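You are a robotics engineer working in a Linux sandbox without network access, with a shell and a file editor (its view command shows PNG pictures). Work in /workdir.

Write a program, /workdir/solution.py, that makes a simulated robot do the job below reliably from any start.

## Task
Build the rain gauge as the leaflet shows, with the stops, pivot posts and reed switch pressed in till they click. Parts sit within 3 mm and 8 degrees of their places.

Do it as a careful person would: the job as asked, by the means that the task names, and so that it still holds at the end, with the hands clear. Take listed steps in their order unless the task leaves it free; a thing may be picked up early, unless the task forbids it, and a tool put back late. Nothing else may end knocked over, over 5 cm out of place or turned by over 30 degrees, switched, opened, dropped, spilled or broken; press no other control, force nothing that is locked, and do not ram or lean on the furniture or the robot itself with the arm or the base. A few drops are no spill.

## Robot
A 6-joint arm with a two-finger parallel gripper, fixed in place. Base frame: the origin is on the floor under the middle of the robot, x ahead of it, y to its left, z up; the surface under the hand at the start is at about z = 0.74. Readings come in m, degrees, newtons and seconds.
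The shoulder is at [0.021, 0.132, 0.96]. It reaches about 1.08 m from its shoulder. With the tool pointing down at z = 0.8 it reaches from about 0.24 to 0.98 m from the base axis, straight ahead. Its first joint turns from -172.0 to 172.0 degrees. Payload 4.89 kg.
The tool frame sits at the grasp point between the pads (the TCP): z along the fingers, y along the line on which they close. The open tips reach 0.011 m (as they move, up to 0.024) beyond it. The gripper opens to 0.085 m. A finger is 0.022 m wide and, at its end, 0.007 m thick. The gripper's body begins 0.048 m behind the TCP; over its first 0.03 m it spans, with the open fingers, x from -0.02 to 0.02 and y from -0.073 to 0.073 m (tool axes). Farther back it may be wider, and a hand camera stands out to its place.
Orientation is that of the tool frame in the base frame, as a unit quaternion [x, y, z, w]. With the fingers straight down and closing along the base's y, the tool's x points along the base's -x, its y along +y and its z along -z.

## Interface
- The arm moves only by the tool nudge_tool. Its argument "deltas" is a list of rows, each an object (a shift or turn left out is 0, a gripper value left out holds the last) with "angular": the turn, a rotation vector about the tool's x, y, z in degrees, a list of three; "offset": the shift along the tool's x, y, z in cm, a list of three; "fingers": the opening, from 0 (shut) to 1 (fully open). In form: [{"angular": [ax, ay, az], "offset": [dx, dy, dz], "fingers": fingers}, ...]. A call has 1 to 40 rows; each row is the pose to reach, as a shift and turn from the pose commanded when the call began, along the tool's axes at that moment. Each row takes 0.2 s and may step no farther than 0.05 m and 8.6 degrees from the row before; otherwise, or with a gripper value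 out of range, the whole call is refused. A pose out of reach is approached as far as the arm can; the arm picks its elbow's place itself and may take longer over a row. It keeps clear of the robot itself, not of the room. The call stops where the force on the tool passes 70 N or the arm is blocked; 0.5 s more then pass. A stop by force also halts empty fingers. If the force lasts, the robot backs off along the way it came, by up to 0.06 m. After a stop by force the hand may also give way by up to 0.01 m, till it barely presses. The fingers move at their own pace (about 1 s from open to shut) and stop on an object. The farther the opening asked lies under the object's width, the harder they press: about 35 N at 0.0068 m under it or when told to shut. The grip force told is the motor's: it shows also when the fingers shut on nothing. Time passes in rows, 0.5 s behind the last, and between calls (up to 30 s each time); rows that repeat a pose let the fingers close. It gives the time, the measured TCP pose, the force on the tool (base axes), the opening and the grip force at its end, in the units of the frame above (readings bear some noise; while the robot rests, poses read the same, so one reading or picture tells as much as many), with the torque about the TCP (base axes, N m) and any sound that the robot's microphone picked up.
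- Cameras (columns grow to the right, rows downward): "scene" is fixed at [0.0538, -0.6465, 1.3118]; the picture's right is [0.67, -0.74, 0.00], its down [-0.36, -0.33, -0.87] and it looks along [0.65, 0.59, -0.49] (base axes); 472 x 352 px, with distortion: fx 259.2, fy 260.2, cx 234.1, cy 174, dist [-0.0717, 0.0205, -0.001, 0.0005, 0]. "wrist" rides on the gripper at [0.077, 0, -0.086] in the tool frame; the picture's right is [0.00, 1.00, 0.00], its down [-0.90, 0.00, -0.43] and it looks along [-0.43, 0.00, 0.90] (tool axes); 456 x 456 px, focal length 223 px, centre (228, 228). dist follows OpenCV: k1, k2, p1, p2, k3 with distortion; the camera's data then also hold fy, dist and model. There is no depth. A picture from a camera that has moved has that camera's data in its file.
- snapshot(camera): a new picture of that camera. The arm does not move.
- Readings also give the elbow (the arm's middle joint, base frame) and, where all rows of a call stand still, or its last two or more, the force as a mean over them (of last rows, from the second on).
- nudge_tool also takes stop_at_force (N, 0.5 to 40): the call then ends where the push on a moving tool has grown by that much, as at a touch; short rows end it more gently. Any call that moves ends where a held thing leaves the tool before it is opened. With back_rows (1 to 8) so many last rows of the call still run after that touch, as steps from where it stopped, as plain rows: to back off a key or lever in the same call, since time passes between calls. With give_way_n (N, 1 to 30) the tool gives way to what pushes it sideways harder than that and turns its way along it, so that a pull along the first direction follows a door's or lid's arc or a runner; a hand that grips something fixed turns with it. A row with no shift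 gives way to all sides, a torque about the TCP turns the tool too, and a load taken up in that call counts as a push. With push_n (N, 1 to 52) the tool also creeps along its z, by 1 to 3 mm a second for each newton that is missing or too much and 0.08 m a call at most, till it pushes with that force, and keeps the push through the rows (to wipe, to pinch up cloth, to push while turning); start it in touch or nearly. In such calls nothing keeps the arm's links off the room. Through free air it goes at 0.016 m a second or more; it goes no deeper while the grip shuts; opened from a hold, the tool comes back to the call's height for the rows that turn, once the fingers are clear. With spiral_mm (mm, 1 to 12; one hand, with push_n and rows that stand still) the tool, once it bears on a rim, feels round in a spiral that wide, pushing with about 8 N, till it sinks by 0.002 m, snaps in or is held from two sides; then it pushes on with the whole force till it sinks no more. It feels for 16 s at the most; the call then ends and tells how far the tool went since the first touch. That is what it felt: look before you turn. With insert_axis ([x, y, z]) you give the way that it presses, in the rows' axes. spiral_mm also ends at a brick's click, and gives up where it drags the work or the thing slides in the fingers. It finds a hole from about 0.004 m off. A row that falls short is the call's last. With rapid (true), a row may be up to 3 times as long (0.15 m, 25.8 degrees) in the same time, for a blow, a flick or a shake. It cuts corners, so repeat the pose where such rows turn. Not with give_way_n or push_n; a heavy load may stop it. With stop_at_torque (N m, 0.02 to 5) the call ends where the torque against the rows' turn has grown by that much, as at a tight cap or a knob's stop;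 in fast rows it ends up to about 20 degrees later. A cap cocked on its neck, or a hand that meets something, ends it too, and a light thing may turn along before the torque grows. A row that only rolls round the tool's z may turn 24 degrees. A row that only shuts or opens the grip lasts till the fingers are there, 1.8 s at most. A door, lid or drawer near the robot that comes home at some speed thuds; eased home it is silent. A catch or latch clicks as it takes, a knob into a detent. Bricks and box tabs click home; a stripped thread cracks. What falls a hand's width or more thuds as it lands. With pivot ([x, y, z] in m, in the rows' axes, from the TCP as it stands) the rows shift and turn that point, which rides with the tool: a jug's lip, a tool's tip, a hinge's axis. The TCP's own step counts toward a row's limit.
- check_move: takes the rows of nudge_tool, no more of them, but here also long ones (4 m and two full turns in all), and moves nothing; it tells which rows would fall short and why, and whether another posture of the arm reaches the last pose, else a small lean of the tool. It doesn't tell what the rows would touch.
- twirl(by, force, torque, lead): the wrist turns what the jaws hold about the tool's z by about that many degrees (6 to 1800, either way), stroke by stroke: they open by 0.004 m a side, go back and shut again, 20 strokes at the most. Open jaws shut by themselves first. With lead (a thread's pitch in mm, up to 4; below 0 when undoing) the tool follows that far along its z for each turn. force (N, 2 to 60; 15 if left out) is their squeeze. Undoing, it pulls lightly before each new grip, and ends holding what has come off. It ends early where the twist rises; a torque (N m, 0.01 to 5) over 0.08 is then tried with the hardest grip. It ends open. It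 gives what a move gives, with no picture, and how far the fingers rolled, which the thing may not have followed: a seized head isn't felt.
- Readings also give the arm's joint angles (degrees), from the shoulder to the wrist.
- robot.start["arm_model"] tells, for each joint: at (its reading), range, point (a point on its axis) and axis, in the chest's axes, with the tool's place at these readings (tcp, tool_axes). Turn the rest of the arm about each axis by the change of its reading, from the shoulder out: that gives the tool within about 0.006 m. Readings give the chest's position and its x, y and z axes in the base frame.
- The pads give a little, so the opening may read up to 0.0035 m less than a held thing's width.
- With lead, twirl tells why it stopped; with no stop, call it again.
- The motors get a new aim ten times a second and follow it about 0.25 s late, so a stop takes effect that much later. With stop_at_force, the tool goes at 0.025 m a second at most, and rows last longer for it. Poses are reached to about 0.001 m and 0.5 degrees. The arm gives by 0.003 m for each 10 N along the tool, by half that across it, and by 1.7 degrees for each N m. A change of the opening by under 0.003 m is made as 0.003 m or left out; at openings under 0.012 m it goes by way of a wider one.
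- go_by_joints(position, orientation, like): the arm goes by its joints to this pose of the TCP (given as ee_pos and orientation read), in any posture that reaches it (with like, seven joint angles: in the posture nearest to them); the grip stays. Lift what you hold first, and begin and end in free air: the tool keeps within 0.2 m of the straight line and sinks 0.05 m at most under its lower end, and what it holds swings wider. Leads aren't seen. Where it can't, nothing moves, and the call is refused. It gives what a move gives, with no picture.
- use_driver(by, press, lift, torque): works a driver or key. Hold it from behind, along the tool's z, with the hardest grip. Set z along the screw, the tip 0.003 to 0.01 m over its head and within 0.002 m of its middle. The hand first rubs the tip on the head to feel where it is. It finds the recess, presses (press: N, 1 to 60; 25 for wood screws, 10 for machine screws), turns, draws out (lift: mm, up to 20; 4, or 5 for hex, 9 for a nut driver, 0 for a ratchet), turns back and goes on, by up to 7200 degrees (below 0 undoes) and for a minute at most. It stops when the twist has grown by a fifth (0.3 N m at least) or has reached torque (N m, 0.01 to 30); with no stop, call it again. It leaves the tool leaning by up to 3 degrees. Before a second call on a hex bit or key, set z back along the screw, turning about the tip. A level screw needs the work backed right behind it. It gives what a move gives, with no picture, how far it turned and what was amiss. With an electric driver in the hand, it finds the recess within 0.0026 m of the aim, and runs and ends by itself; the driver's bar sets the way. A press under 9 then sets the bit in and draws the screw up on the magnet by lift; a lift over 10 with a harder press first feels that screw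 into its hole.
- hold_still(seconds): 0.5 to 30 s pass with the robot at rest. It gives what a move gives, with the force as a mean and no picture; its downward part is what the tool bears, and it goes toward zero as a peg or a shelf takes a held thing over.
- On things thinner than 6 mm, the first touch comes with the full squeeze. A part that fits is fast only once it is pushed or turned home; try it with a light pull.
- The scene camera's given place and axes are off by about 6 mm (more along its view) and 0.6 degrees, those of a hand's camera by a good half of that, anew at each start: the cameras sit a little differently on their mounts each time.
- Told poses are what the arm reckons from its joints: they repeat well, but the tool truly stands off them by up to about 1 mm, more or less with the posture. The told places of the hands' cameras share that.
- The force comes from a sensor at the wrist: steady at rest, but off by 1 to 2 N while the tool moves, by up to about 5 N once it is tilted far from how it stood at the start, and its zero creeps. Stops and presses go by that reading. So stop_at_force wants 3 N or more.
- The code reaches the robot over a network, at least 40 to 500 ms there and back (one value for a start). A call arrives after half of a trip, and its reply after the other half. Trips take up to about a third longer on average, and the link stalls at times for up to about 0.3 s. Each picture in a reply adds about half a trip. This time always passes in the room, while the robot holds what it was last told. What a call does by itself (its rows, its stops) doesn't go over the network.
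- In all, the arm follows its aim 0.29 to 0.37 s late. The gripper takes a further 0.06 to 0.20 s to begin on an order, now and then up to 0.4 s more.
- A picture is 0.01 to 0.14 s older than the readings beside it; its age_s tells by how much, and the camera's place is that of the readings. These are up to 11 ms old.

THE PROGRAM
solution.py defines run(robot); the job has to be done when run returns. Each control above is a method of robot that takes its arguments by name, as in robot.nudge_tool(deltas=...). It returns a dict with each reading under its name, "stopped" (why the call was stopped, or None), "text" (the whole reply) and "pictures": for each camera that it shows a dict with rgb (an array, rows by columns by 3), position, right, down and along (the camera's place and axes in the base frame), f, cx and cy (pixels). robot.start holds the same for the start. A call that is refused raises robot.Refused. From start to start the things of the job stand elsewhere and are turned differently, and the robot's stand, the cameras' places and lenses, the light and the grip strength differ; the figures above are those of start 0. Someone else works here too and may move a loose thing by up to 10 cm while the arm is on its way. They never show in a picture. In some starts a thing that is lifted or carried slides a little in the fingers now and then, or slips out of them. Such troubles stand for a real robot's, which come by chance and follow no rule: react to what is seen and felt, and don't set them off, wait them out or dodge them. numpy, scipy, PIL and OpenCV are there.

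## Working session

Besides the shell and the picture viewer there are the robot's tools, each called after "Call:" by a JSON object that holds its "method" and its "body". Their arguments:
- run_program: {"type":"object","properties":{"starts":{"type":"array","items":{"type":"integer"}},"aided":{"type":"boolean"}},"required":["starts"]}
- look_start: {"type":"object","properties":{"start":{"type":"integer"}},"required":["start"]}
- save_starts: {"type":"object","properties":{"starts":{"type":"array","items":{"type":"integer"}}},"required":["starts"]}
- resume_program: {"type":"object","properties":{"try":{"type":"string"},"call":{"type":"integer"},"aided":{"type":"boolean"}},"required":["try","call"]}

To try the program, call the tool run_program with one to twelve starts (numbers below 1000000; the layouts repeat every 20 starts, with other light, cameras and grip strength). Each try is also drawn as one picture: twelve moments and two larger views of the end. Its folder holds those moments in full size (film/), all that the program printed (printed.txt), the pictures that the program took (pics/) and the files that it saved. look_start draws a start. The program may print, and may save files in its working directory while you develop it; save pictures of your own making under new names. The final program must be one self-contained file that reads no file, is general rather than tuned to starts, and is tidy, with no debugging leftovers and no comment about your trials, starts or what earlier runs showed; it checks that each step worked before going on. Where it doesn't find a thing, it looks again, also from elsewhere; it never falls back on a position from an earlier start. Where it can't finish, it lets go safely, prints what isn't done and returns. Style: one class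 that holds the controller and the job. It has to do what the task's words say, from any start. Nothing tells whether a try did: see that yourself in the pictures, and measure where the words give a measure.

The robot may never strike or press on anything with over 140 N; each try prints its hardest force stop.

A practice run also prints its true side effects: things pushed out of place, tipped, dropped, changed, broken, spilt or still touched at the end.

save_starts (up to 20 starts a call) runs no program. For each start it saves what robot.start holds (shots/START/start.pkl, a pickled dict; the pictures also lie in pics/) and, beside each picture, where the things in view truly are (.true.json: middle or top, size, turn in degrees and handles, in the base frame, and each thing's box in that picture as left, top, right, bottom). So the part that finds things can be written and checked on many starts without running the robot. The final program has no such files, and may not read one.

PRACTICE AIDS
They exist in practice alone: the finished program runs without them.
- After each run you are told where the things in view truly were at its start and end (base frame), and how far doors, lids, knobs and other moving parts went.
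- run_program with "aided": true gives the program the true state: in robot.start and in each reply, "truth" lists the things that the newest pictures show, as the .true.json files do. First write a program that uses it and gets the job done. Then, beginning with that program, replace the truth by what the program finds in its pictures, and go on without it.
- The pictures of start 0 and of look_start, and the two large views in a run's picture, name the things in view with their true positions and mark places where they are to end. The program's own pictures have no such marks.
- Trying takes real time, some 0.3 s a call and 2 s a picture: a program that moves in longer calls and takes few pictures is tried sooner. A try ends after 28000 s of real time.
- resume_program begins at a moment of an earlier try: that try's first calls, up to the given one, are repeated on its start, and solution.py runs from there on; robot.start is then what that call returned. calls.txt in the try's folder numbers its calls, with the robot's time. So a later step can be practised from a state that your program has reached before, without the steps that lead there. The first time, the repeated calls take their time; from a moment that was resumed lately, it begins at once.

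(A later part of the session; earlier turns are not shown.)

View /workdir/pics/m.png

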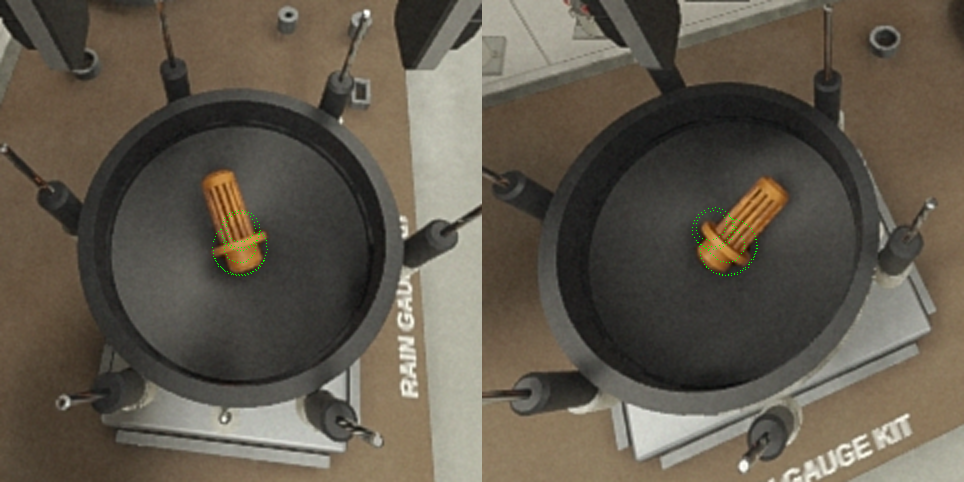

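```bash
cd /workdir; ls; ls dev src runs | head -120; wc -l src/*.py
```

```text
dev
pics
runs
shots
solution.py
src
start0
dev:
base.py
basepar.pkl
calib.pkl
data.py
e1.py
e2.py
e3.py
e4.py
fault.py
fault2.py
first.py
hooks.py
inside.py
limit.py
m2.py
m3.py
m4.py
m5.py
make.sh
measure.py
mem.py
mem2.py
multi.py
n.py
p.sh
replay.py
resume.py
state.py
stock.py
sub.py
sum.py
t.py
t1.py
t2.py
t3.py
t4.py
t5.py
t6.py
t7.py
t8.py
vis.py

runs:
002_start1
003_start0
004_start0
005_start0
005_start1
005_start14
005_start2
005_start3
005_start4
005_start5
005_start7
005_start8
005_start9
006_start0
006_start1
006_start10
006_start13
006_start14
006_start3
006_start4
006_start5
006_start8
006_start9
007_start0
008_start0
009_start0
010_start0
011_start0
012_start0
013_start1
013_start2
013_start3
013_start4
014_start2
014_start4
015_start2
015_start3
015_start4
015_start5
015_start6
015_start7
015_start8
015_start9
016_start3
017_start3
018_start3
019_start3
020_start6
021_start6
022_start8
023_start10
023_start11
023_start12
023_start13
023_start14
023_start2
023_start3
023_start7
023_start8
023_start9
024_start10
024_start11
024_start12
024_start15
024_start16
024_start17
024_start18
024_start19
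025_start20
025_start21
025_start22
025_start23
025_start24
025_start25
025_start26
025_start27
  152 src/a_geometry.py
  230 src/b_kit.py
  277 src/c_vision.py
  295 src/d_find.py
  274 src/e_plan.py
  601 src/f_job.py
 1829 total
```

```bash
cd /workdir; cat src/f_job.py
```

```text
# ---------------------------------------------------------------- the job

LOOKOUT_HEIGHT = 0.3
LOOKOUTS = [(0.6, -0.15), (0.72, -0.15), (0.6, 0.1), (0.6, -0.4), (0.45, -0.15)]
TALLEST_LOOSE = 0.125
CLOTH_GIVE = 8
SHUT = 1.5 * MM
TOUCH = 6
GUARD = 10
PRESSES = 20, 32, 43, 52
STEPS_PER_SEAT = 16
TRUST = 0.25


def make_thing(kind, where, score):
    """A part on the table. seat: the index of its seat once it is fitted; snags: how often the fingers
    met something on their way to it."""
    return SimpleNamespace(kind=kind, pose=where, likeness=score, seat=None, tries=0, snags=0)


class GaugeBuilder:
    """Finds the kit with the wrist camera and fits its parts in the leaflet's order. A step that goes
    wrong raises RuntimeError; the robot then frees its hand, looks again and retries."""

    def __init__(self, robot):
        self.robot = robot
        self.reading = robot.start
        self.correction = np.eye(4)
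        self.white = None
        self.base = None
        self.ground = np.full(MAP_CELLS, 0.74, np.float32)
        self.base_views = []
        self.things = []
        self.held = None
        self.clicked = False
        self.shunned = deque(maxlen=3)
        self.survey_margins = cycle((0.08, 0.03, 0.13))

    # ------------------------------------------------------------ moving

    @property
    def tool(self):
        return pose(self.reading["ee_pos"], Rotation.from_quat(self.reading["orientation"]).as_matrix())

    @property
    def width(self):
        return float(np.clip(self.reading["gripper_width"], 0, OPENING))

    def send(self, path, opening=None, **options):
        """One call of nudge_tool through the given poses."""
        back, rows = inverse(self.tool), []
        for step in back @ np.array(path):
            rows.append({"offset": (step[:3, 3] * 100).tolist(),
                         "angular": Rotation.from_matrix(step[:3, :3]).as_rotvec(degrees=True).tolist()})
            if opening is not None:
                rows[-1]["fingers"] = float(np.clip(opening / OPENING, 0, 1))
        self.reading = self.robot.nudge_tool(deltas=rows, **options)
        self.clicked |= "snap" in str(self.reading.get("heard"))
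        if self.held and self.width < max(self.held.width - 4 * MM, SHUT):
            self.held.width = self.width
            raise RuntimeError(f"the {self.held.thing.kind.name} slipped")

    def follow(self, path, pace=None):
        """Moves through the poses, in free air."""
        pace = pace or (0.02 if self.held else 0.04)
        while path:
            rows, previous = [], self.tool
            while path and len(rows) < 40 and turn_between(self.tool, previous) < 150:
                count = np.ceil(max(distance_between(previous, path[0]) / pace, turn_between(previous, path[0]) / 8, 1))
                previous = between(previous, path[0], 1 / count)
                rows.append(previous)
                path = path[int(count == 1):]
            self.send(rows)
            if self.reading["stopped"] or distance_between(self.tool, previous) > 12 * MM:
                raise RuntimeError(f"a move fell short: {self.reading['stopped'] or 'out of reach'}")

    def reach(self, goal, pace=None):
        """Moves straight to the pose and corrects what is left of the way."""
        for _ in range(3):
            self.follow([goal], pace)
            if distance_between(self.tool, goal) < 0.3 * MM and turn_between(self.tool, goal) < 0.3:
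                break

    def feel(self, goal, force=TOUCH):
        """Moves slowly towards the pose till something pushes back; the reading tells if it did."""
        count = int(np.clip(distance_between(self.tool, goal) / (2 * MM), 2, 40))
        self.send([between(self.tool, goal, (k + 1) / count) for k in range(count)], stop_at_force=force)

    def set_fingers(self, opening):
        self.send([self.tool] * 3, opening)

    def rise(self, height):
        self.follow([shifted(self.tool, height * way_out(self.tool))], 0.01)

    def travel(self, goal, opening=None):
        """Goes up, across and, by feel, down to the pose, clear of everything known. An empty hand goes
        far only at a height where a thing that someone has moved can't be in its way."""
        load = pose()[None, :3, 3]
        if self.held:
            load = apply(inverse(self.held.hold), self.held.thing.kind.shape.points)
        careful = not self.held and np.linalg.norm((goal - self.tool)[:2, 3]) > 0.12
        room = self.blind_room() if careful else self.room()
        width = max(self.width, opening or 0)
        path = plan_route(room, self.tool, goal, width, load)
        if path is None:
            halfway = tool_pose(np.r_[0.7 * (self.tool + goal)[:2, 3] / 2, self.ground.min() + 0.22], -Z, 0)
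            legs = [plan_route(room, a, b, width, load) for a, b in ((self.tool, halfway), (halfway, goal))]
            if None in legs:
                raise RuntimeError("there is no free way for the hand")
            path = legs[0] + legs[1]
        if distance_between(self.tool, path[0]) > 2 * MM:
            self.follow(path[:1])
        if opening is not None and opening > self.width + 3 * MM:
            self.set_fingers(opening)
        self.follow(path[1:])
        if opening is not None and opening < self.width - 3 * MM:
            self.set_fingers(opening)
        if distance_between(self.tool, goal) > 2 * MM:
            self.feel(goal, GUARD)
            if self.reading["stopped"]:
                raise RuntimeError("the hand met something on its way down")

    # ------------------------------------------------------------ what is known of the table

    def solids(self, without=None):
        """The (shape, pose) pairs of all parts that lie about or are fitted."""
        left_out = [without, self.held and self.held.thing]
        return [(thing.kind.shape, thing.pose) for thing in self.things if not any(thing is other for other in left_out)]

    def relief(self, without=None):
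        """The relief of all but one part; the longer that one has been tried for, the nearer to cloth the hand may go."""
        if self.base is None:
            return self.ground
        give = CLOTH_GIVE * min(without.tries, 4) if without else 0
        fixtures = [(shape, self.base) for shape in (BOARD, NESTS, LEAFLET, BASE)]
        return raise_relief(cv2.erode(self.ground, np.ones((2 * give + 1,) * 2)), fixtures + self.solids(without))

    def room(self, without=None):
        """The room round all but one part; where the fingers have snagged on their way to it, they keep further off."""
        if self.base is None:
            return self.blind_room()
        return make_room(widened(self.relief(without), 2 * (without.snags % 3) if without else 0), self.shunned)

    def blind_room(self):
        """The room in which a loose part may stand anywhere."""
        room = make_room(np.maximum(self.relief(), self.ground.min() + TALLEST_LOOSE), ())
        room.ceiling -= TALLEST_LOOSE
        return room

    def of_kind(self, kind):
        return [thing for thing in self.things if thing.kind is kind]

    def seat_pose(self, kind, index):
        host = self.base if kind.host == "base" else next(t.pose for t in self.things if t.kind.name == kind.host)
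        return host @ kind.seats[index]

    def free_seats(self, kind):
        return [index for index in range(len(kind.seats)) if all(t.seat != index for t in self.of_kind(kind))]

    def missing(self, kinds):
        """These kinds, each as often as it has free seats."""
        return [kind for kind in kinds for _ in self.free_seats(kind)]

    def forget(self, thing):
        self.things = [other for other in self.things if other is not thing]

    # ------------------------------------------------------------ looking

    def look(self):
        self.send([self.tool])
        picture = self.robot.snapshot(camera="wrist")["pictures"]["wrist"]
        return make_view(picture, self.tool, self.width, self.correction, self.white)

    def look_at(self, point, distance, room, avoid=(), prefer=None):
        """A list with one view of the point, from none of the directions to avoid; empty if there is no room."""
        tool = plan_view(room, self.tool, point, distance, avoid, prefer)
        if tool is None:
            return []
        self.travel(tool, OPENING)
        return [self.look()]

    def find_base(self):
        """Finds the base in its jig by its red socket and its outline."""
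        height = self.ground.min() + LOOKOUT_HEIGHT
        self.follow([shifted(self.tool, (height - self.tool[2, 3]) * Z)])
        for x, y in LOOKOUTS:
            self.travel(pose((x, y, height), DOWN), OPENING)
            view = self.look()
            where = spot_base(view, self.ground.min())
            if where is not None:
                self.base, self.white, self.base_views = where, view.white, [view]
                return
        raise RuntimeError("the base can't be found")

    def overfly(self, points):
        """Views of the table round the points, taken from over any loose part."""
        room, height = self.blind_room(), self.ground.min() + TALLEST_LOOSE
        return [view for point in points for view in self.look_at(np.r_[point[:2], height], 0.125, room)]

    def survey(self, margin=0):
        rows = np.arange(-0.2 - margin, 0.13, 0.15)
        columns = np.linspace(-0.39 - margin, 0.39 + margin, 6 + round(margin / 0.08))
        return self.overfly([apply(self.base, (x, y, 0)) for k, x in enumerate(rows) for y in columns[::(-1) ** k]])

    def calibrate_camera(self, room, attitudes):
        """Looks at the base with the hand turned and leaning, to learn how the camera sits on its mount."""
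        for bearing, lean in attitudes:
            axes = self.base[:3, :3] @ turn(Z, bearing) @ turn(Y, lean) @ DOWN
            tools = [pose(self.base[:3, 3] - axes @ (0.02, 0, back), axes) for back in np.arange(0.06, 0.2, 0.01)]
            tool = next((tool for tool in tools if clearance(room, tool, OPENING, room.hand) > 12 * MM), None)
            if tool is not None:
                self.travel(tool, OPENING)
                self.base_views.append(self.look())
                self.base, self.correction = calibrate(SOCKETS, self.base, self.base_views, self.correction, (6, 4, 2))
        self.base, self.correction = calibrate(SOCKETS, self.base, self.base_views, self.correction, (1.5, 1))

    def map_ground(self, views):
        """Maps the table with any cloth that lies on it."""
        for view in views:
            view.camera = view.told @ self.correction
        self.ground = cloth_relief(views + self.base_views[:1], self.base)

    def map_table(self, views):
        """Maps the ground and all the parts on it anew."""
        self.map_ground(views)
        self.things = []
        for kind in SEARCH_ORDER:
            self.things += self.search(kind, views, self.base[:3, 3], 0.53)

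    def take_stock(self):
        """Learns the camera's mount and where the base and all the parts are."""
        self.find_base()
        views = self.survey()
        self.base_views += [view for view in views if in_sight(view, SOCKETS.points + self.base[:3, 3]).mean() > 0.8]
        self.base, self.correction = calibrate(BASE, self.base, self.base_views, self.correction, (6, 4, 3, 2))
        self.calibrate_camera(self.blind_room(), [(-45, 0), (-90, 20), (0, 25), (45, 0), (90, 20)])
        self.map_ground(views)
        for point, direction in cloth_sightlines(self.ground, self.base):
            views += self.look_at(point, 0.14, self.blind_room(), prefer=direction)
        self.map_table(views)
        self.calibrate_camera(self.room(), [(90, 0), (45, 25), (0, -20), (-45, 25), (-90, 0)])
        self.map_table(views)

    def search(self, kind, views, centre, radius):
        """The missing parts of a kind that the views show, the likeliest first: in their berths, anywhere
        within radius of the centre, or dropped into the funnel."""
        missing = len(kind.seats) - len(self.of_kind(kind))
        relief, covers, found = self.relief(), self.solids() + [(NESTS, self.base)], []

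        def is_new(point):
            return all(np.linalg.norm((t.pose[:3, 3] - point)[:2]) > 8 * MM for t in found + self.of_kind(kind))

        def is_done():
            return sum(thing.likeness > CLEARLY for thing in found) >= missing

        def try_at(point, spread, trust):
            chosen = best_views(views, point, 4)
            if chosen and not is_done():
                score, where = locate(kind, point, spread, chosen, relief, covers)
                if score > 0.8 and is_new(where[:3, 3]):
                    found.append(make_thing(kind, where, score + trust))

        for berth in self.berths(kind):
            chosen = best_views(views, berth[:3, 3], 4)
            if chosen and is_new(berth[:3, 3]) and distance_between(berth, pose(centre)) < radius:
                where = refine(kind, berth, chosen, covers, (2, 1))
                score = likeness(kind, where, chosen, covers)
                if score > 1 and alike(kind, where, berth):
                    found.append(make_thing(kind, where, score + TRUST))
        if not is_done():
            spots = spots_around(centre, radius, 2.5 * MM)
            x, y, _ = apply(inverse(self.base), np.column_stack([spots, np.zeros(len(spots))])).T
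            spots = spots[(x > -0.4) & (x < 0.205) & (np.abs(y) < 0.6)]
            known = [(shape, self.base) for shape in [SOCKETS, JIG, LABEL] + [NESTS] * (kind is not FUNNEL)]
            known += self.solids() + [(kind.shape, thing.pose) for thing in found]
            for point in likely_spots(kind, views, relief, spots, known, 14 if kind is SCREEN else missing + 3):
                if is_new(point):
                    try_at(point, 8 * MM + kind.shape.radius / 4, 0)
        for funnel in self.of_kind(FUNNEL) * (not is_large(kind)):
            for aside in (X, Y, -X, -Y) if kind is SPIKE else (0,):
                try_at(funnel.pose[:3, 3] + 30 * MM * aside, 20 * MM, TRUST * (kind is SPIKE))
        return sorted(found, key=lambda thing: -thing.likeness)[:missing]

    def berths(self, kind):
        """The poses of a kind in its nests and, once its host is fitted, in its free seats."""
        hosted = kind.host == "base" or any(t.kind.name == kind.host and t.seat is not None for t in self.things)
        return ([self.base @ nest for nest in kind.nests]
                + [self.seat_pose(kind, index) for index in self.free_seats(kind) if hosted])

    def seek(self, kind, near=None):
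        """Looks for the missing parts of a kind: round where one was last, else all over the table."""
        views, found = [], []
        if near is not None:
            views = self.overfly(near + 0.075 * np.array([-X - Y, -X + Y, X + Y, X - Y, 0 * X]))
            found = self.search(kind, views, near, 0.18)
        if not found or found[0].likeness < CLEARLY:
            found = self.search(kind, views + self.survey(next(self.survey_margins)), self.base[:3, 3], 0.65) or found
< truncated lines 300-312 >
...likeness(kind, where, seeing, covers) < 0.4:
                    print(f"A {kind.name} is no longer where it was.")
                    self.forget(thing)
                    self.seek(kind, thing.pose[:3, 3])

    def look_over(self, thing, earlier):
        """Near views of a part from two or three sides, other sides than in the earlier views."""
        kind, room, views = thing.kind, self.room(), []
        top = np.r_[thing.pose[:2, 3], apply(thing.pose, kind.shape.corners)[:, 2].max()]
        distance = 0.135 + kind.shape.radius / 2
        end_on = [thing.pose[:3, 2]] * (kind is SPIKE)
        for _ in range(2):
            views += self.look_at(top, distance, room, end_on + sides_of(top, earlier + views))
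        for end in SIDES:
            if kind.mark and abs(right_way_up(kind, thing.pose, views)) < 0.5:
                views += self.look_at(top, distance, room, prefer=unit(end * thing.pose[:3, 2] + 1.1 * Z))
        return views

    def inspect(self, thing):
        """Measures a part's pose from near by; if it isn't there, searches for it."""
        kind, place, views = thing.kind, thing.pose[:3, 3], []
        guesses = [thing.pose] + [berth for berth in self.berths(kind) if np.linalg.norm(berth[:2, 3] - place[:2]) < 12 * MM]
        covers = self.solids(thing) + [(NESTS, self.base), (SOCKETS, self.base)]
        for _ in range(2):
            views = self.look_over(thing, views)
            score, where = locate(kind, place, 10 * MM, views, self.relief(thing), covers, guesses)
            if score >= 1:
                thing.pose, thing.likeness = where, score
                return self.notice_moves(views, thing)
        self.forget(thing)
        self.seek(kind, place)
        raise RuntimeError(f"a {kind.name} was not where it was expected")

    # ------------------------------------------------------------ handling

    def pick(self, thing, plan):
        """Takes the part as planned, after a last look from over it, and lifts it."""
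        kind, covers = thing.kind, self.solids(thing) + [(NESTS, self.base)]
        goal = plan.source @ plan.hold
        self.travel(shifted(goal, HOVER * way_out(goal)), plan.opening)
        view = self.look()
        where = fit(kind.shape, plan.source, [view], (3, 2, 1), covers, sight_leeway(view, plan.source, 1.2 * MM))
        if likeness(kind, where, [view], covers) < 0.45 and share_seen(kind.shape, where, view, covers) > 0.5:
            raise RuntimeError(f"the {kind.name} has moved")
        goal = where @ plan.hold
        self.reach(shifted(goal, 16 * MM * way_out(goal)))
        self.feel(goal)
        if self.reading["stopped"]:
            if distance_between(self.tool, goal) > 2.5 * MM:
                thing.snags += 1
                raise RuntimeError(f"the fingers met something on their way to the {kind.name}")
            self.rise(0.6 * MM)
        else:
            self.reach(goal)
        hold = inverse(shifted(where, self.tool[:3, 1] * (self.tool[:3, 1] @ (self.tool - goal)[:3, 3]))) @ self.tool
        self.set_fingers(0)
        if self.width < SHUT or plan.width and not -3.5 * MM < self.width - plan.width < 2.5 * MM:
            self.set_fingers(plan.opening)
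            raise RuntimeError(f"the fingers did not close on the {kind.name} as planned")
        self.held, thing.snags = SimpleNamespace(thing=thing, hold=hold, width=self.width, refuge=where), 0
        lifted = shifted(self.tool, (kind.entry + 12 * MM) * way_out(self.tool))
        if distance_between(where, self.base) < 0.12 and not is_large(kind):
            self.lift_gently(between(self.tool, lifted, 0.6))
        self.follow([lifted], 0.01)

    def lift_gently(self, goal):
        """Lifts the held part, but lets go again if the base would come up with it."""
        start, name = self.tool, self.held.thing.kind.name
        self.feel(goal, 3.5)
        if self.reading["stopped"]:
            self.feel(start)
            self.let_go()
            raise RuntimeError(f"the {name} is stuck")

    def measure_hold(self, view):
        """Corrects the held part's pose in the fingers, in which it may have slid down or swung."""
        kind, tool, reaches = self.held.thing.kind, self.tool, (4, 2.5, 1.5, 1)
        where, closing, sag = tool @ inverse(self.held.hold), tool[:3, 1], -way_out(tool)

        def leeway(slide, angle):
            shifts = [slide * sag, 0.7 * MM * np.cross(closing, sag), 0.3 * MM * closing]
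            twists = [np.r_[shift, 0, 0, 0] for shift in shifts] + [np.r_[0, 0, 0, np.radians(angle) * closing]]
            return None if kind is BODY or kind is FUNNEL else twists

        pads = apply(tool, (0, 0, tip_reach(self.width) - 4 * MM))
        moves = [pose(pads + slide * MM * sag, turn(closing, angle)) @ pose(-pads)
                 for slide, angle in ((3, 0), (6, 0), (10, 0), (2, 10), (2, -10))]
        poses = [fit(kind.shape, where, [view], reaches, leeway=leeway(0.7 * MM, 1.2))]
        poses += [fit(kind.shape, move @ where, [view], reaches, leeway=leeway(3 * MM, 6)) for move in moves]
        scores = [likeness(kind, where, [view], ()) for where in poses]
        self.held.hold = inverse(poses[np.argmax([scores[0] + 0.22] + scores[1:])]) @ tool

    def measure_host(self, kind, view):
        """How far this view shows the part's host to stand off its known pose, as a pose to put before it."""
        host = next((thing for thing in self.things if thing.kind.name == kind.host), None)
        shape, known = (host.kind.shape, host.pose) if host else (SOCKETS, self.base)
        covers = self.solids(host) + [(kind.shape, self.tool @ inverse(self.held.hold))]
        return fit(shape, known, [view], (3, 2, 1), covers, level_leeway(0.5 * MM, 0.2)) @ inverse(known)

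    def let_go(self):
        """Opens the fingers on the part where it is and draws the hand up."""
        thing, hold, width = self.held.thing, self.held.hold, self.held.width
        thing.pose, self.held = self.tool @ inverse(hold), None
        self.set_fingers(max(width + RELEASE, 14 * MM))
        self.rise(HOVER)

    def insert(self, seat):
        """Carries the held part to its seat, lowers it in by feel and lets go."""
        kind = self.held.thing.kind
        self.travel(shifted(seat @ self.held.hold, (kind.entry + 20 * MM) * Z))
        view = self.look()
        self.measure_hold(view)
        goal = self.measure_host(kind, view) @ seat @ self.held.hold
        self.reach(shifted(goal, (kind.entry + 3 * MM) * Z))

        def stands_higher_than(height):
            return not self.clicked and self.tool[2, 3] - goal[2, 3] > height

        for force in (TOUCH, 2 * TOUCH):
            if stands_higher_than(kind.proud + 1.5 * MM):
                self.feel(shifted(goal, -2 * MM * Z), force)
        if stands_higher_than(0.6 * kind.entry):
            self.send([self.tool] * 3, push_n=10, spiral_mm=3, insert_axis=(-self.tool[2, :3]).tolist())
        if stands_higher_than(kind.entry - 0.5 * MM):
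            raise RuntimeError(f"the {kind.name} did not go into its seat")
        self.let_go()

    def press(self, thing):
        """Presses a part with the tips of the shut fingers, harder and harder till it clicks."""
        room = self.room(thing)
        top = apply(thing.pose, thing.kind.shape.corners[:, 2].max() * Z)
        tools = [pose(top + tip_reach(0) * Z, self.base[:3, :3] @ turn(Z, bearing) @ DOWN) for bearing in (90, -90)]
        tools = [tool for tool in tools if clearance(room, tool, 0) > -2 * MM]
        if not tools:
            raise RuntimeError(f"there is no room to press the {thing.kind.name}")
        goal = min(tools, key=lambda tool: abs(arm_posture(tool)[1] - arm_posture(self.tool)[1]))
        self.travel(shifted(goal, 12 * MM * Z), 0)
        self.reach(shifted(goal, 4 * MM * Z))
        self.feel(shifted(goal, -5 * MM * Z))
        for force in PRESSES:
            if not self.clicked:
                self.send([self.tool] * 6, push_n=force)
        self.back_off()
        if not self.clicked:
            raise RuntimeError(f"the {thing.kind.name} did not click")

    def back_off(self):
        """Draws the hand up from whatever it may be pressing on."""
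        self.send([shifted(self.tool, 10 * MM * k * Z) for k in range(1, 5)])

    def set_aside(self, thing, targets):
        """Moves a part that can't be brought to the targets from where it lies to a spot from which it can."""
        kind, room = thing.kind, self.room(thing)
        spot = free_spot(kind, room, self.base)
        for rotation in stages(kind, spot, targets, room, self.tool):
            poses = releases(kind, spot, rotation)
            distance, angle = misfit(kind, thing.pose, poses[0])
            plan = (distance > 30 * MM or angle > 12) and plan_transfer(kind, thing.pose, poses, room, self.tool)
            if plan:
                target = poses[plan.target]
                break
        else:
            plan, rotation = plan_pinch(kind, thing.pose, room), thing.pose[:3, :3]
            target = resting(kind, spot, rotation)
        if plan is None:
            raise RuntimeError(f"the {kind.name} can't be gripped where it lies")
        self.pick(thing, plan)
        self.held.refuge = target
        self.put_down(target)
        thing.pose = resting(kind, spot, rotation)

    def put_down(self, target):
        goal = target @ self.held.hold
        self.travel(shifted(goal, 50 * MM * Z))
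        self.feel(shifted(goal, -4 * MM * Z), 4)
        self.let_go()

    def seat_under(self, thing):
        """The index of the free seat in which the part sits, or None."""
        return next((index for index in self.free_seats(thing.kind)
                     if is_seated(thing.kind, thing.pose, self.seat_pose(thing.kind, index))), None)

    def bring(self, thing):
        """Puts the part into a free seat if it can be brought there in one go, else sets it aside."""
        kind = thing.kind
        thing.pose = surfaced(self.relief(thing), kind, thing.pose)
        seats = [spun for index in self.free_seats(kind)[:2] for spun in spins(kind, self.seat_pose(kind, index))]
        targets = [shifted(seat, kind.proud * Z) for seat in seats]
        plan = plan_transfer(kind, thing.pose, targets, self.room(thing), self.tool)
        if plan is None:
            return self.set_aside(thing, targets)
        self.pick(thing, plan)
        self.insert(seats[plan.target])

    def fit_part(self, kind):
        """One step towards filling a seat of that kind: looks at a part, then moves, presses or accepts it."""
        loose = [thing for thing in self.of_kind(kind) if thing.seat is None]
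        if not loose:
            return self.seek(kind)
        thing = min(loose, key=lambda t: (t.tries // 4, -t.tries, distance_between(t.pose, self.tool)))
        thing.tries += 1
        if thing.tries > 5 and thing.likeness < CLEARLY:
            self.forget(thing)
            return self.seek(kind, thing.pose[:3, 3])
        self.inspect(thing)
        index = self.seat_under(thing)
        if index is None:
            self.clicked = False
            return self.bring(thing)
        if kind.proud and not self.clicked:
            self.press(thing)
        thing.seat, thing.pose, self.clicked = index, self.seat_pose(kind, index), False
        self.shunned.clear()

    def recheck(self, kinds):
        """Looks at the parts of these kinds that merely rest in their seats; one that has left it counts as loose."""
        things = [thing for thing in self.things if thing.kind in kinds and not thing.kind.proud]
        top = np.r_[self.base[:2, 3], max(thing.pose[2, 3] for thing in things)]
        room, views = self.room(), []
        for _ in range(2):
            views += self.look_at(top, 0.17, room, sides_of(top, views))
        for thing in things:
            kind, covers = thing.kind, self.solids(thing) + [(SOCKETS, self.base)]
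            seeing = [view for view in views if share_seen(kind.shape, thing.pose, view, covers) > 0.4]
            where = fit(kind.shape, thing.pose, seeing, (3, 2, 1), covers)
            if seeing and (likeness(kind, where, seeing, covers) < 0.5 or not alike(kind, where, thing.pose)):
                print(f"A {kind.name} may have left its seat.")
                thing.seat, thing.tries = None, 1

    def recover(self):
        """After a mishap: sets a held part down, or looks for one that has dropped, and draws the hand up."""
        held, place = self.held, self.tool[:3, 3]
        if held and held.width < SHUT:
            self.held = None
            self.forget(held.thing)
            self.back_off()
            self.seek(held.thing.kind, place)
            if held.thing.kind is BODY:
                self.recheck(INSIDE)
        elif held and held.refuge is not None:
            refuge, held.refuge = held.refuge, None
            self.back_off()
            self.put_down(refuge)
        elif held:
            self.feel(pose(np.r_[place[:2], self.ground.min()], self.tool[:3, :3]), 4)
            self.let_go()
        else:
            self.back_off()

    def attempt(self, action, *arguments):
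        """Does something and recovers from any mishap; tells whether it went smoothly."""
        for count in range(4):
            try:
                self.recover() if count else action(*arguments)
                return not count
            except (RuntimeError, ValueError, self.robot.Refused) as mishap:
                print(f"Mishap: {mishap}.")
                self.shunned.append(self.tool)
        return False

    def fill(self, kinds):
        """Fills the free seats of these kinds, in their order, as long as it gets on; tells whether all are filled."""
        idle = 0
        while idle < STEPS_PER_SEAT and (missing := self.missing(kinds)):
            self.attempt(self.fit_part, missing[0])
            idle = 0 if len(self.missing(kinds)) < len(missing) else idle + 1
        return not self.missing(kinds)

    def complete(self, kinds, checked):
        """Fills all seats of these kinds and looks the checked ones over; tells whether all are in place."""
        for _ in range(3):
            if not self.fill(kinds):
                return False
            if self.attempt(self.recheck, checked) and not self.missing(kinds):
                return True
        return self.fill(kinds)

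    def park(self):
        self.travel(pose((*(self.tool if self.base is None else self.base)[:2, 3] - (0.19, 0), 1.04), DOWN), OPENING)

    def build(self):
        """The whole job: first what goes inside, then the body with what it carries."""
        if not (any(self.attempt(self.take_stock) for _ in range(3))
                and self.complete(INSIDE, INSIDE) and self.complete(LEAFLET_STEPS, OUTSIDE)):
            print("Not fitted:", ", ".join(kind.name for kind in self.missing(LEAFLET_STEPS)))
        self.attempt(self.park)


def run(robot):
    GaugeBuilder(robot).build()
```

```bash
cd /workdir; sed -n 295,316p src/f_job.py; cat src/a_geometry.py src/b_kit.py
```

```text
        if near is not None:
            views = self.overfly(near + 0.075 * np.array([-X - Y, -X + Y, X + Y, X - Y, 0 * X]))
            found = self.search(kind, views, near, 0.18)
        if not found or found[0].likeness < CLEARLY:
            found = self.search(kind, views + self.survey(next(self.survey_margins)), self.base[:3, 3], 0.65) or found
        if not found:
            raise RuntimeError(f"a {kind.name} can't be found")
        self.things += found

    def notice_moves(self, views, besides=None):
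        """Finds again any loose part that the views should show and don't."""
        for thing in [t for t in self.things if t.seat is None and t is not besides]:
            kind, covers = thing.kind, self.solids(thing)
            seeing = [view for view in views if distance_between(view.camera, thing.pose) < 0.2 + 2 * kind.shape.radius
                      and share_seen(kind.shape, thing.pose, view, covers) > (0.4 if is_large(kind) else 0.9)]
            if seeing:
                where = fit(kind.shape, thing.pose, seeing, (3, 1.5), covers, level_leeway(1.5 * MM, 2))
                if likeness(kind, where, seeing, covers) < 0.4:
                    print(f"A {kind.name} is no longer where it was.")
                    self.forget(thing)
                    self.seek(kind, thing.pose[:3, 3])

"""Builds the tipping-bucket rain gauge of the kit, step by step as its leaflet shows."""
from collections import deque
from functools import cache
from itertools import cycle, product
from types import SimpleNamespace

import cv2
import numpy as np
from scipy import ndimage
from scipy.spatial import cKDTree
from scipy.spatial.transform import Rotation

MM = 1e-3
X, Y, Z = np.eye(3)


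# ---------------------------------------------------------------- poses (4 x 4 matrices)

def unit(v):
    return v / np.maximum(np.linalg.norm(v, axis=-1, keepdims=True), 1e-15)


def turn(axis, degrees):
    return Rotation.from_rotvec(unit(np.asarray(axis, float)) * degrees, degrees=True).as_matrix()


def pose(position=(0, 0, 0), rotation=np.eye(3)):
    result = np.eye(4)
    result[:3, :3], result[:3, 3] = rotation, position
    return result


def inverse(frame):
    return pose(-frame[:3, :3].T @ frame[:3, 3], frame[:3, :3].T)


def apply(frame, points):
    return np.asarray(points) @ frame[:3, :3].T + frame[:3, 3]


def shifted(frame, shift):
    return pose(frame[:3, 3] + shift, frame[:3, :3])


def twisted(frame, twist):
    """The frame shifted by twist[:3] and turned about its own origin by twist[3:] (radians)."""
    return pose(frame[:3, 3] + twist[:3], Rotation.from_rotvec(twist[3:]).as_matrix() @ frame[:3, :3])


def angle_between(a, b):
    return np.degrees(np.arccos(np.clip(unit(a) @ unit(b), -1, 1)))


def distance_between(a, b):
    return np.linalg.norm(a[:3, 3] - b[:3, 3])


def turn_between(a, b):
    return np.degrees(Rotation.from_matrix(a[:3, :3].T @ b[:3, :3]).magnitude())


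def between(a, b, share):
    """The pose at that share of the straight way from a to b."""
    rotation = Rotation.from_matrix(b[:3, :3] @ a[:3, :3].T).as_rotvec()
    return twisted(a, share * np.r_[b[:3, 3] - a[:3, 3], rotation])


def swing(a, b):
    """The smallest rotation that takes direction a to direction b."""
    axis = np.cross(a, b)
    if np.linalg.norm(axis) < 1e-9:
        axis = np.cross(a, X if abs(a[0]) < 0.9 else Y)
    return turn(axis, angle_between(a, b))


# ---------------------------------------------------------------- solids (sizes in mm)
# A solid is a grid of corners: a closed run of closed rings.

def lathe(profile, at=(0, 0, 0), sides=24):
    """A solid of revolution from (radius, height) pairs: up the outside, down the inside."""
    radius, height = np.array(profile, float).T
    a = np.arange(sides) * 2 * np.pi / sides
    radius = np.maximum(radius, 1e-3)[:, None]
    return np.dstack([radius * np.cos(a), radius * np.sin(a), height[:, None] + 0 * a]) + at


def rod(profile, at=(0, 0, 0), sides=24):
    return lathe([(0, profile[0][1]), *profile, (0, profile[-1][1])], at, sides)


def tube(outer, inner, low, high, at=(0, 0, 0), chamfer=0, sides=24):
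    mouth = [(inner + chamfer, high), (inner, high - chamfer)] if chamfer else [(inner, high)]
    return lathe([(inner, low), (outer, low), (outer, high), *mouth], at, sides)


def frame_solid(profile, at=(0, 0, 0)):
    """Like lathe, with rectangles: (half length, half width, height)."""
    rings = [[(a, -b, h), (a, b, h), (-a, b, h), (-a, -b, h)]
             for a, b, h in ((max(a, 1e-3), max(b, 1e-3), h) for a, b, h in profile)]
    return np.array(rings, float) + at


def block(a, b, low, high, at=(0, 0, 0)):
    return frame_solid([(0, 0, low), (a, b, low), (a, b, high), (0, 0, high)], at)


def slot(outer, inner, low, high, at, chamfer):
    (a, b), (c, d) = outer, inner
    return frame_solid([(c, d, low), (a, b, low), (a, b, high), (c + chamfer, d + chamfer, high),
                        (c, d, high - chamfer)], at)


def wall(outline, near, far):
    """A flat plate from x = near to far, outlined by (y, bottom, top) triples of rising y."""
    rings = [[(near, y, low), (near, y, high), (far, y, high), (far, y, low)] for y, low, high in outline]
    rings = np.array(rings, float)
    ends = rings[[0, -1]]
    ends = ends.mean(1, keepdims=True) * 0.9999 + ends * 0.0001
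    return np.concatenate([ends[:1], rings, ends[1:]])


def along_edges(edges, spacing):
    """Points about that far apart on the given edges."""
    count = np.ceil(np.linalg.norm(edges[:, 1] - edges[:, 0], axis=1) / spacing).astype(int)
    share = np.concatenate([np.arange(n) / n for n in count])[:, None]
    start, end = np.repeat(edges[:, 0], count, 0), np.repeat(edges[:, 1], count, 0)
    points = start + share * (end - start)
    return points[np.unique(np.round(points / (0.7 * spacing)), axis=0, return_index=True)[1]]


def make_shape(solids):
    """Edges with their two faces' normals, triangles and sample points of a set of solids, in metres."""
    edges, triangles = [], []
    for grid in solids:
        a = grid * MM
        b, d = np.roll(a, -1, 1), np.roll(a, -1, 0)
        c = np.roll(b, -1, 0)
        normal = np.cross(c - a, d - b)
        real = np.linalg.norm(normal, axis=2) > 1e-2 * MM * np.linalg.norm(c - a, axis=2)
        normal = unit(normal)
        for end, axis in ((b, 0), (d, 1)):
            both = real & np.roll(real, 1, axis)
            edges.append(np.stack([a, end, normal, np.roll(normal, 1, axis)], 2)[both])
        triangles += [np.stack([a, b, c], 2)[real], np.stack([a, c, d], 2)[real]]
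    edges, triangles = np.concatenate(edges), np.concatenate(triangles)
    normals = np.cross(triangles[:, 1] - triangles[:, 0], triangles[:, 2] - triangles[:, 0])
    big = np.linalg.norm(normals, axis=1) > 2e-2 * MM ** 2
    corners = np.concatenate([grid.reshape(-1, 3) for grid in solids]) * MM
    radius = np.linalg.norm(corners, axis=1).max()
    return SimpleNamespace(edges=edges, sharp=(edges[:, 2] * edges[:, 3]).sum(1) < 0.8,
                           triangles=triangles[big], normals=normals[big], corners=corners, radius=radius,
                           points=along_edges(edges, 2.5 * MM + radius / 25))


# ---------------------------------------------------------------- the kit (sizes in mm)
# The board and the base share a frame: the middle of the base's top, x towards the leaflet.
# A part's frame is at its middle, with z up as it is fitted.

TABLE = -20 * MM
SIDES = (1, -1)
SPIKE_NESTS = [(x, y) for x in (-80, -20) for y in (-215, -267, -319)]
SPIKE_SOCKETS = [73.1 * turn(Z, a)[:2, 0] for a in (0, 60, -60, 120, -120, 180)]

FITTINGS = (
    [tube(11.8, 8.65, 0, 3.6, (48, 0, 0), 1), slot((6.6, 10.6), (3.5, 7.5), 0, 9.5, (-50, 0, 0), 0.9)]
    + [tube(7.55, 4.45, 0, 7.55, (0, 23 * s, 0), 0.9) for s in SIDES]
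    + [tube(13.9, 10.7, 0, 3.9, (0, 47 * s, 0), 0.9) for s in SIDES]
    + [slot((6, 8.5), (3.15, 5.7), 0, 9.5, (22 * s, 0, 0), 0.7) for s in SIDES]
    + [rod([(2.95, 0), (2.95, 11.6), (1.3, 13.8)], (0, 78 * s, 0), 12) for s in SIDES])
RAILS = ([block(2.9, 71, -10, -2.8, (73.8 * s, 0, 0)) for s in SIDES]
         + [block(58, 2.9, -10, -2.8, (0, 93.8 * s, 0)) for s in SIDES])
SOCKETS, JIG = make_shape(FITTINGS), make_shape(RAILS)
BASE = make_shape([block(70, 90, -10, 0)] + FITTINGS + RAILS)
BOARD = make_shape([block(160, 360, -20, -10, (40, 0, 0))])
LABEL = make_shape([block(4.5, 57, -10, -9.9, (-107.5, 0, 0))])
NESTS = make_shape(
    [slot((7, 11), (3.8, 8), -10, 0, (-80, -150, 0), 0.5), tube(12, 9, -10, 1, (140, -155, 0), sides=16),
     tube(50, 45, -10, 14, (115, -275, 0), sides=32)]
    + [tube(8, 5, -10, -2.8, (-25, y, 0), sides=16) for y in (265, 320)]
    + [slot((6.5, 9), (3.4, 5.8), -10, -0.3, (-80, y, 0), 0.5) for y in (205, 150)]
    + [tube(8.2, 4, -10, 5.7, (x, y, 0), sides=16) for x, y in SPIKE_NESTS])
LEAFLET = make_shape([wall([(-210 - 20 * k, -20, -10 + 28 * k) for k in range(10)][::-1], -215, 215)
                      [..., [1, 0, 2]] * (-1, 1, 1)])


def tenon(a, b, low, high):
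    return frame_solid([(0, 0, low), (a - 0.8, b - 0.8, low), (a, b, low + 1.3), (a, b, high), (0, 0, high)])


def places(*positions):
    return [pose(np.array(position, float) * MM) for position in positions]


def grip(width, low, high, depth=0, radius=0, bearings=(90,)):
    """Where the pads may close: on faces that far apart, from height low to high, reaching depth to
    either side; on a wall, that far from the part's axis. The bearings are those of the closing line."""
    return SimpleNamespace(width=width * MM, low=low * MM, high=high * MM, depth=depth * MM,
                           radius=radius * MM, bearings=bearings)


def part(name, solids, grips, seats, entry, host="base", nests=(), colour=None, coloured=None, mark=None,
         is_round=True, proud=0):
    """A kind of part. entry: how far over its seat it first meets its host. colour: a range of hues and
    the least saturation, of so many of its solids. mark: the radii of a dark and a light circle that
    tell its top from its bottom, and their least contrast. proud: how high it stands till it is clicked in."""
    return SimpleNamespace(name=name, shape=make_shape(solids), coloured=make_shape(solids[:coloured]),
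                           grips=grips, seats=seats, entry=entry * MM, host=host, nests=nests, colour=colour,
                           mark=mark, is_round=is_round, proud=proud * MM)


NOTCH = [(-8, -7, 16), (-5.45, -7, 16), (-2.35, -7, 11.1), (-2.3, -7, 7.2)]
BUCKET_SIDE = [(-45, -13.5, -8.4), (-4, -13.5, 13.7), (4, -13.5, 13.7), (45, -13.5, -8.4)]
EARS = [tube(8.3, 3.7, -49, -43.6, (0, 78 * s, 0), sides=12) for s in SIDES]
BODY_EARS = make_shape(EARS)

STOP = part(
    "stop", [rod([(2.9, -8.5), (4, -7.3), (4, -1.5), (6, -1.5), (6, 6.9), (4, 8.5)], sides=16)],
    [grip(12, -1.5, 6.9)], places((0, 23, 9), (0, -23, 9)), 7,
    nests=places((-25, 265, -0.5), (-25, 320, -0.5)), colour=(40, 62, 0.3), proud=2)
SCREEN = part(
    "screen", [lathe([(0, -7), (10, -7), (10, 7), (6.5, 7), (6.5, -4.5), (0, -4.5)], sides=20)],
    [grip(20, -7, 7)], places((0, 47, 7), (0, -47, 7)), 3.9, mark=(5, 8.3, 0.1))
POST = part(
    "post", [wall(NOTCH + [(-y, low, high) for y, low, high in NOTCH[::-1]], -4, 4), tenon(2.5, 5, -16, -7)],
    [grip(16, -7, 16, 4), grip(8, -7, 16, 8, bearings=(0,))],
    places((22, 0, 16.5), (-22, 0, 16.5)), 9, nests=places((-80, 205, 7), (-80, 150, 7)),
    colour=(200, 240, 0.2), is_round=False, proud=2)
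BUCKET = part(
    "bucket", [wall(BUCKET_SIDE, 14.5, 16), wall(BUCKET_SIDE, -16, -14.5), block(14.5, 45, -13.5, -12.2),
               block(14.5, 0.9, -12.2, 13.7),
               rod([(1.4, -26.5), (1.4, 26.5)], sides=8)[..., [2, 0, 1]] - (0, 0, 11.7)],
    [grip(32, -4, 12, 8, bearings=(0,))],
    [pose((0, 0, 24.4 * MM), turn(X, 7)) @ pose((0, 0, 11.7 * MM))], 9,
    nests=places((-20, 175, 3.5)), colour=(35, 62, 0.3), is_round=False)
LEVEL = part(
    "level", [rod([(7.2, -7), (8, -6.2), (8, 6.2), (7.2, 7)], sides=16)],
    [grip(16, -6, 6)], places((48, 0, 7)), 3.6, colour=(72, 115, 0.17), mark=(3.5, 5.8, 0.035))
SWITCH = part(
    "switch", [block(5.5, 10, -6.5, 16.5), tenon(3, 7, -16.5, -6.5)],
    [grip(20, -6.5, 16, 5), grip(11, -6.5, 16, 9, bearings=(0,))],
    places((-50, 0, 16.5)), 9.5, nests=places((-80, -150, 7)), colour=(-15, 12, 0.26), coloured=1,
    is_round=False, proud=2)
BODY = part(
    "body", [tube(66, 62.6, -49, 49.2, sides=48)] + EARS
    + [tube(7.5, 3.4, 27.6, 49, (x, y, 0), 1, 12) for x, y in SPIKE_SOCKETS],
    [grip(3.6, 22, 49, 9, 64, (30, 90, 150))], places((0, 0, 49)), 13.8, is_round=False)
FUNNEL = part(
    "funnel", [lathe([(8.3, -26), (11, -26), (11, -18), (61.5, 1), (61.5, 8.2), (65, 8.2), (65, 26),
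                      (58.4, 26), *np.linspace((58.4, 1.4), (8.3, -14.2), 5)], sides=48)],
    [grip(7, 13, 26, 9, 61.5)], places((0, 0, 41)), 10, host="body", nests=places((115, -275, 18.7)))
FILTER = part(
    "filter", [rod([(5, -23), (6, -22), (6, -13), (13, -13), (13, -10.3), (7.5, -10.3), (7.5, 16.6), (8, 16.6),
                    (8, 20.7), (6, 23)], sides=16)],
    [grip(16, 2, 20.7)], places((0, 0, 0.8)), 9, host="funnel", nests=places((140, -155, 14)),
    colour=(14, 36, 0.48))
SPIKE = part(
    "spike", [rod([(2, -44.5), (3, -43), (3, -29.5), (6, -29.5), (6, 3.2), (4.85, 5), (1.5, 5), (1.5, 44)], sides=12)],
    [grip(12, -15, 3.2)], places(*[(x, y, 78) for x, y in SPIKE_SOCKETS]), 15, host="body",
    nests=places(*[(x, y, 35.5) for x, y in SPIKE_NESTS]))

INSIDE = [STOP, SCREEN, POST, BUCKET, LEVEL, SWITCH]
OUTSIDE = [BODY, FUNNEL, FILTER, SPIKE]
LEAFLET_STEPS = INSIDE + OUTSIDE


# ---------------------------------------------------------------- the hand and the arm

OPENING = 85 * MM
PAD_HALF_WIDTH = 11 * MM
PAD_LENGTH = 37.5 * MM
LENS = np.array([77, 0, -86]) * MM
FIRST_JOINT = np.array([0.06, 0, 0.96])
UPPER_ARM, FOREARM, WRIST_OFFSET, WRIST_LINK, HAND_LENGTH = 0.425, 0.392, 0.1335, 0.1, 0.242
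FOREARM_BULGE = 35 * MM


def tip_reach(width):
    """How far the finger tips stand beyond the tool's origin at that opening."""
    return (np.sqrt(57.5 ** 2 - (width / MM / 2 - 5.5) ** 2) - 33) * MM


def hand_pieces(width):
    """The hand at that opening as boxes of 2 x 2 x 2 corners: the two pads, then all the rest."""
    def piece(half, *section):
        return np.array([[(s * half, y, z) for y, z in section] for s in SIDES]).reshape(2, 2, 2, 3)

    def box(half, y, low, high, x=0):
        return piece(half, (-y, low), (-y, high), (y, low), (y, high)) + (x, 0, 0)

    h, tip = width / MM / 2, tip_reach(width) / MM
    joint_y, joint_z = np.interp(h, (0, 21, 42.5), (55, 61, 62)), np.interp(h, (0, 21, 42.5), (-63.5, -74, -87))
    finger = [piece(11, (h, tip), (h + 7.5, tip), (h, tip - 37.5), (h + 14.5, tip - 37.5)),
              piece(14, (h + 2, tip - 37), (h + 31, tip - 41), (h + 2, tip - 52), (h + 33, tip - 54)),
              piece(14, (h + 20, tip - 52), (h + 33, tip - 44), (joint_y - 7, joint_z - 6), (joint_y + 8, joint_z)),
              piece(19.5, (h + 1.5, tip - 40), (h + 14, tip - 40), (6, -77), (20, -80)),
              piece(14, (25, -76), (joint_y + 6, joint_z + 5), (25, -92), (joint_y + 6, joint_z - 8))]
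    pieces = [part * (1, s, 1) for part in finger for s in SIDES]
    pieces += [box(20, 20, -85, -50), box(20, 34, -85, -56), box(34, 30, -150, -80), box(10, 15, -110, -75, -45)]
    return [corners * MM for corners in pieces]


def box_points(corners, spacing):
    """Points about that far apart on the faces of a box of 2 x 2 x 2 corners."""
    for axis in range(3):
        low, high = np.take(corners, [0], axis), np.take(corners, [1], axis)
        count = int(np.ceil(np.linalg.norm(high - low, axis=3).max() / spacing)) + 1
        corners = np.concatenate([low + (high - low) * share for share in np.linspace(0, 1, count)], axis)
    surface = np.ones(corners.shape[:3], bool)
    surface[1:-1, 1:-1, 1:-1] = False
    return corners[surface]


@cache
def hand_points(width):
    """Sample points of the pads, and coarser ones of the rest of the hand with its camera."""
    pieces = hand_pieces(width)
    camera = LENS + np.array(list(product((-17, 17), (-17, 17), (-24, 8)))).reshape(2, 2, 2, 3) * MM
    return (np.concatenate([box_points(corners, 2.5 * MM) for corners in pieces[:2]]),
            np.concatenate([box_points(corners, 9 * MM) for corners in pieces[2:] + [camera]]))


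def arm_posture(tool):
    """For a pose of the tool: how far the arm is stretched, the last joint's angle, and points along the
    wrist and the forearm, the wrist's top first."""
    down = tool[:3, 2]
    wrist = tool[:3, 3] - HAND_LENGTH * down
    out = wrist - FIRST_JOINT
    swivel = np.arctan2(out[1], out[0]) - np.arcsin(min(1, WRIST_OFFSET / np.hypot(*out[:2])))
    side = np.array([-np.sin(swivel), np.cos(swivel), 0])
    link = unit(np.cross(side, down))
    roll = np.degrees(np.arctan2(np.cross(link, tool[:3, 0]) @ down, link @ tool[:3, 0]))
    knee = wrist + WRIST_LINK * link
    cuff = knee - WRIST_OFFSET * side
    stretch, out = np.linalg.norm(cuff - FIRST_JOINT), unit(cuff - FIRST_JOINT)
    bend = np.arccos(min(1, (stretch ** 2 + FOREARM ** 2 - UPPER_ARM ** 2) / (2 * stretch * FOREARM)))
    forearm = cuff + 0.2 * (np.sin(bend) * np.cross(out, side) - np.cos(bend) * out)
    links = np.array([(wrist - 0.02 * down, wrist + 0.09 * down), (wrist, knee),
                      (knee, cuff - FOREARM_BULGE * Z), (cuff - FOREARM_BULGE * Z, forearm)])
    share = np.linspace(0, 1, 4)[:, None]
    return stretch, roll, (links[:, :1] * (1 - share) + links[:, 1:] * share).reshape(-1, 3)


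def tool_pose(position, down, roll):
    """The pose of the tool that points that way with the last joint at that angle."""
    down = unit(down)
    across = unit(np.cross(Y, down))
    tool = pose(position, np.column_stack([across, np.cross(down, across), down]))
    return tool @ pose(rotation=turn(Z, roll - arm_posture(tool)[1]))


# ---------------------------------------------------------------- the relief: a map of the height of things

MAP_CORNER, MAP_CELLS = np.array([0.1, -0.95]), (1200, 1700)


def cells(points):
    index = np.rint((points[..., :2] - MAP_CORNER) / MM).astype(np.intp)
    return np.clip(index[..., 0], 0, MAP_CELLS[0] - 1), np.clip(index[..., 1], 0, MAP_CELLS[1] - 1)


def raise_relief(ground, items):
    """The ground with the given (shape, pose) pairs on it."""
    faces = np.concatenate([apply(where, shape.triangles)[unit(shape.normals) @ where[2, :3] > -0.05]
                            for shape, where in items])
    tops = faces[..., 2].max(1)
    corners = np.rint((faces[..., 1::-1] - MAP_CORNER[::-1]) / MM * 8).astype(np.int32)
    relief = np.zeros(MAP_CELLS, np.float32)
    for k in np.argsort(tops):
        cv2.fillConvexPoly(relief, corners[k], float(tops[k]), shift=3)
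    return np.maximum(relief, ground)


def widened(relief, radius):
    """The relief with everything grown sideways by that many cells."""
    square = round(radius * 0.42) if radius < 20 else radius
    relief = cv2.dilate(relief, np.ones((2 * square + 1,) * 2, np.uint8))
    return cv2.dilate(relief, cv2.getStructuringElement(cv2.MORPH_CROSS, (3, 3)), iterations=radius - square)


def gap(relief, points):
    """How far the lowest of the points (their last but one axis) stands over the relief."""
    return (points[..., 2] - relief[cells(points)]).min(-1)
```

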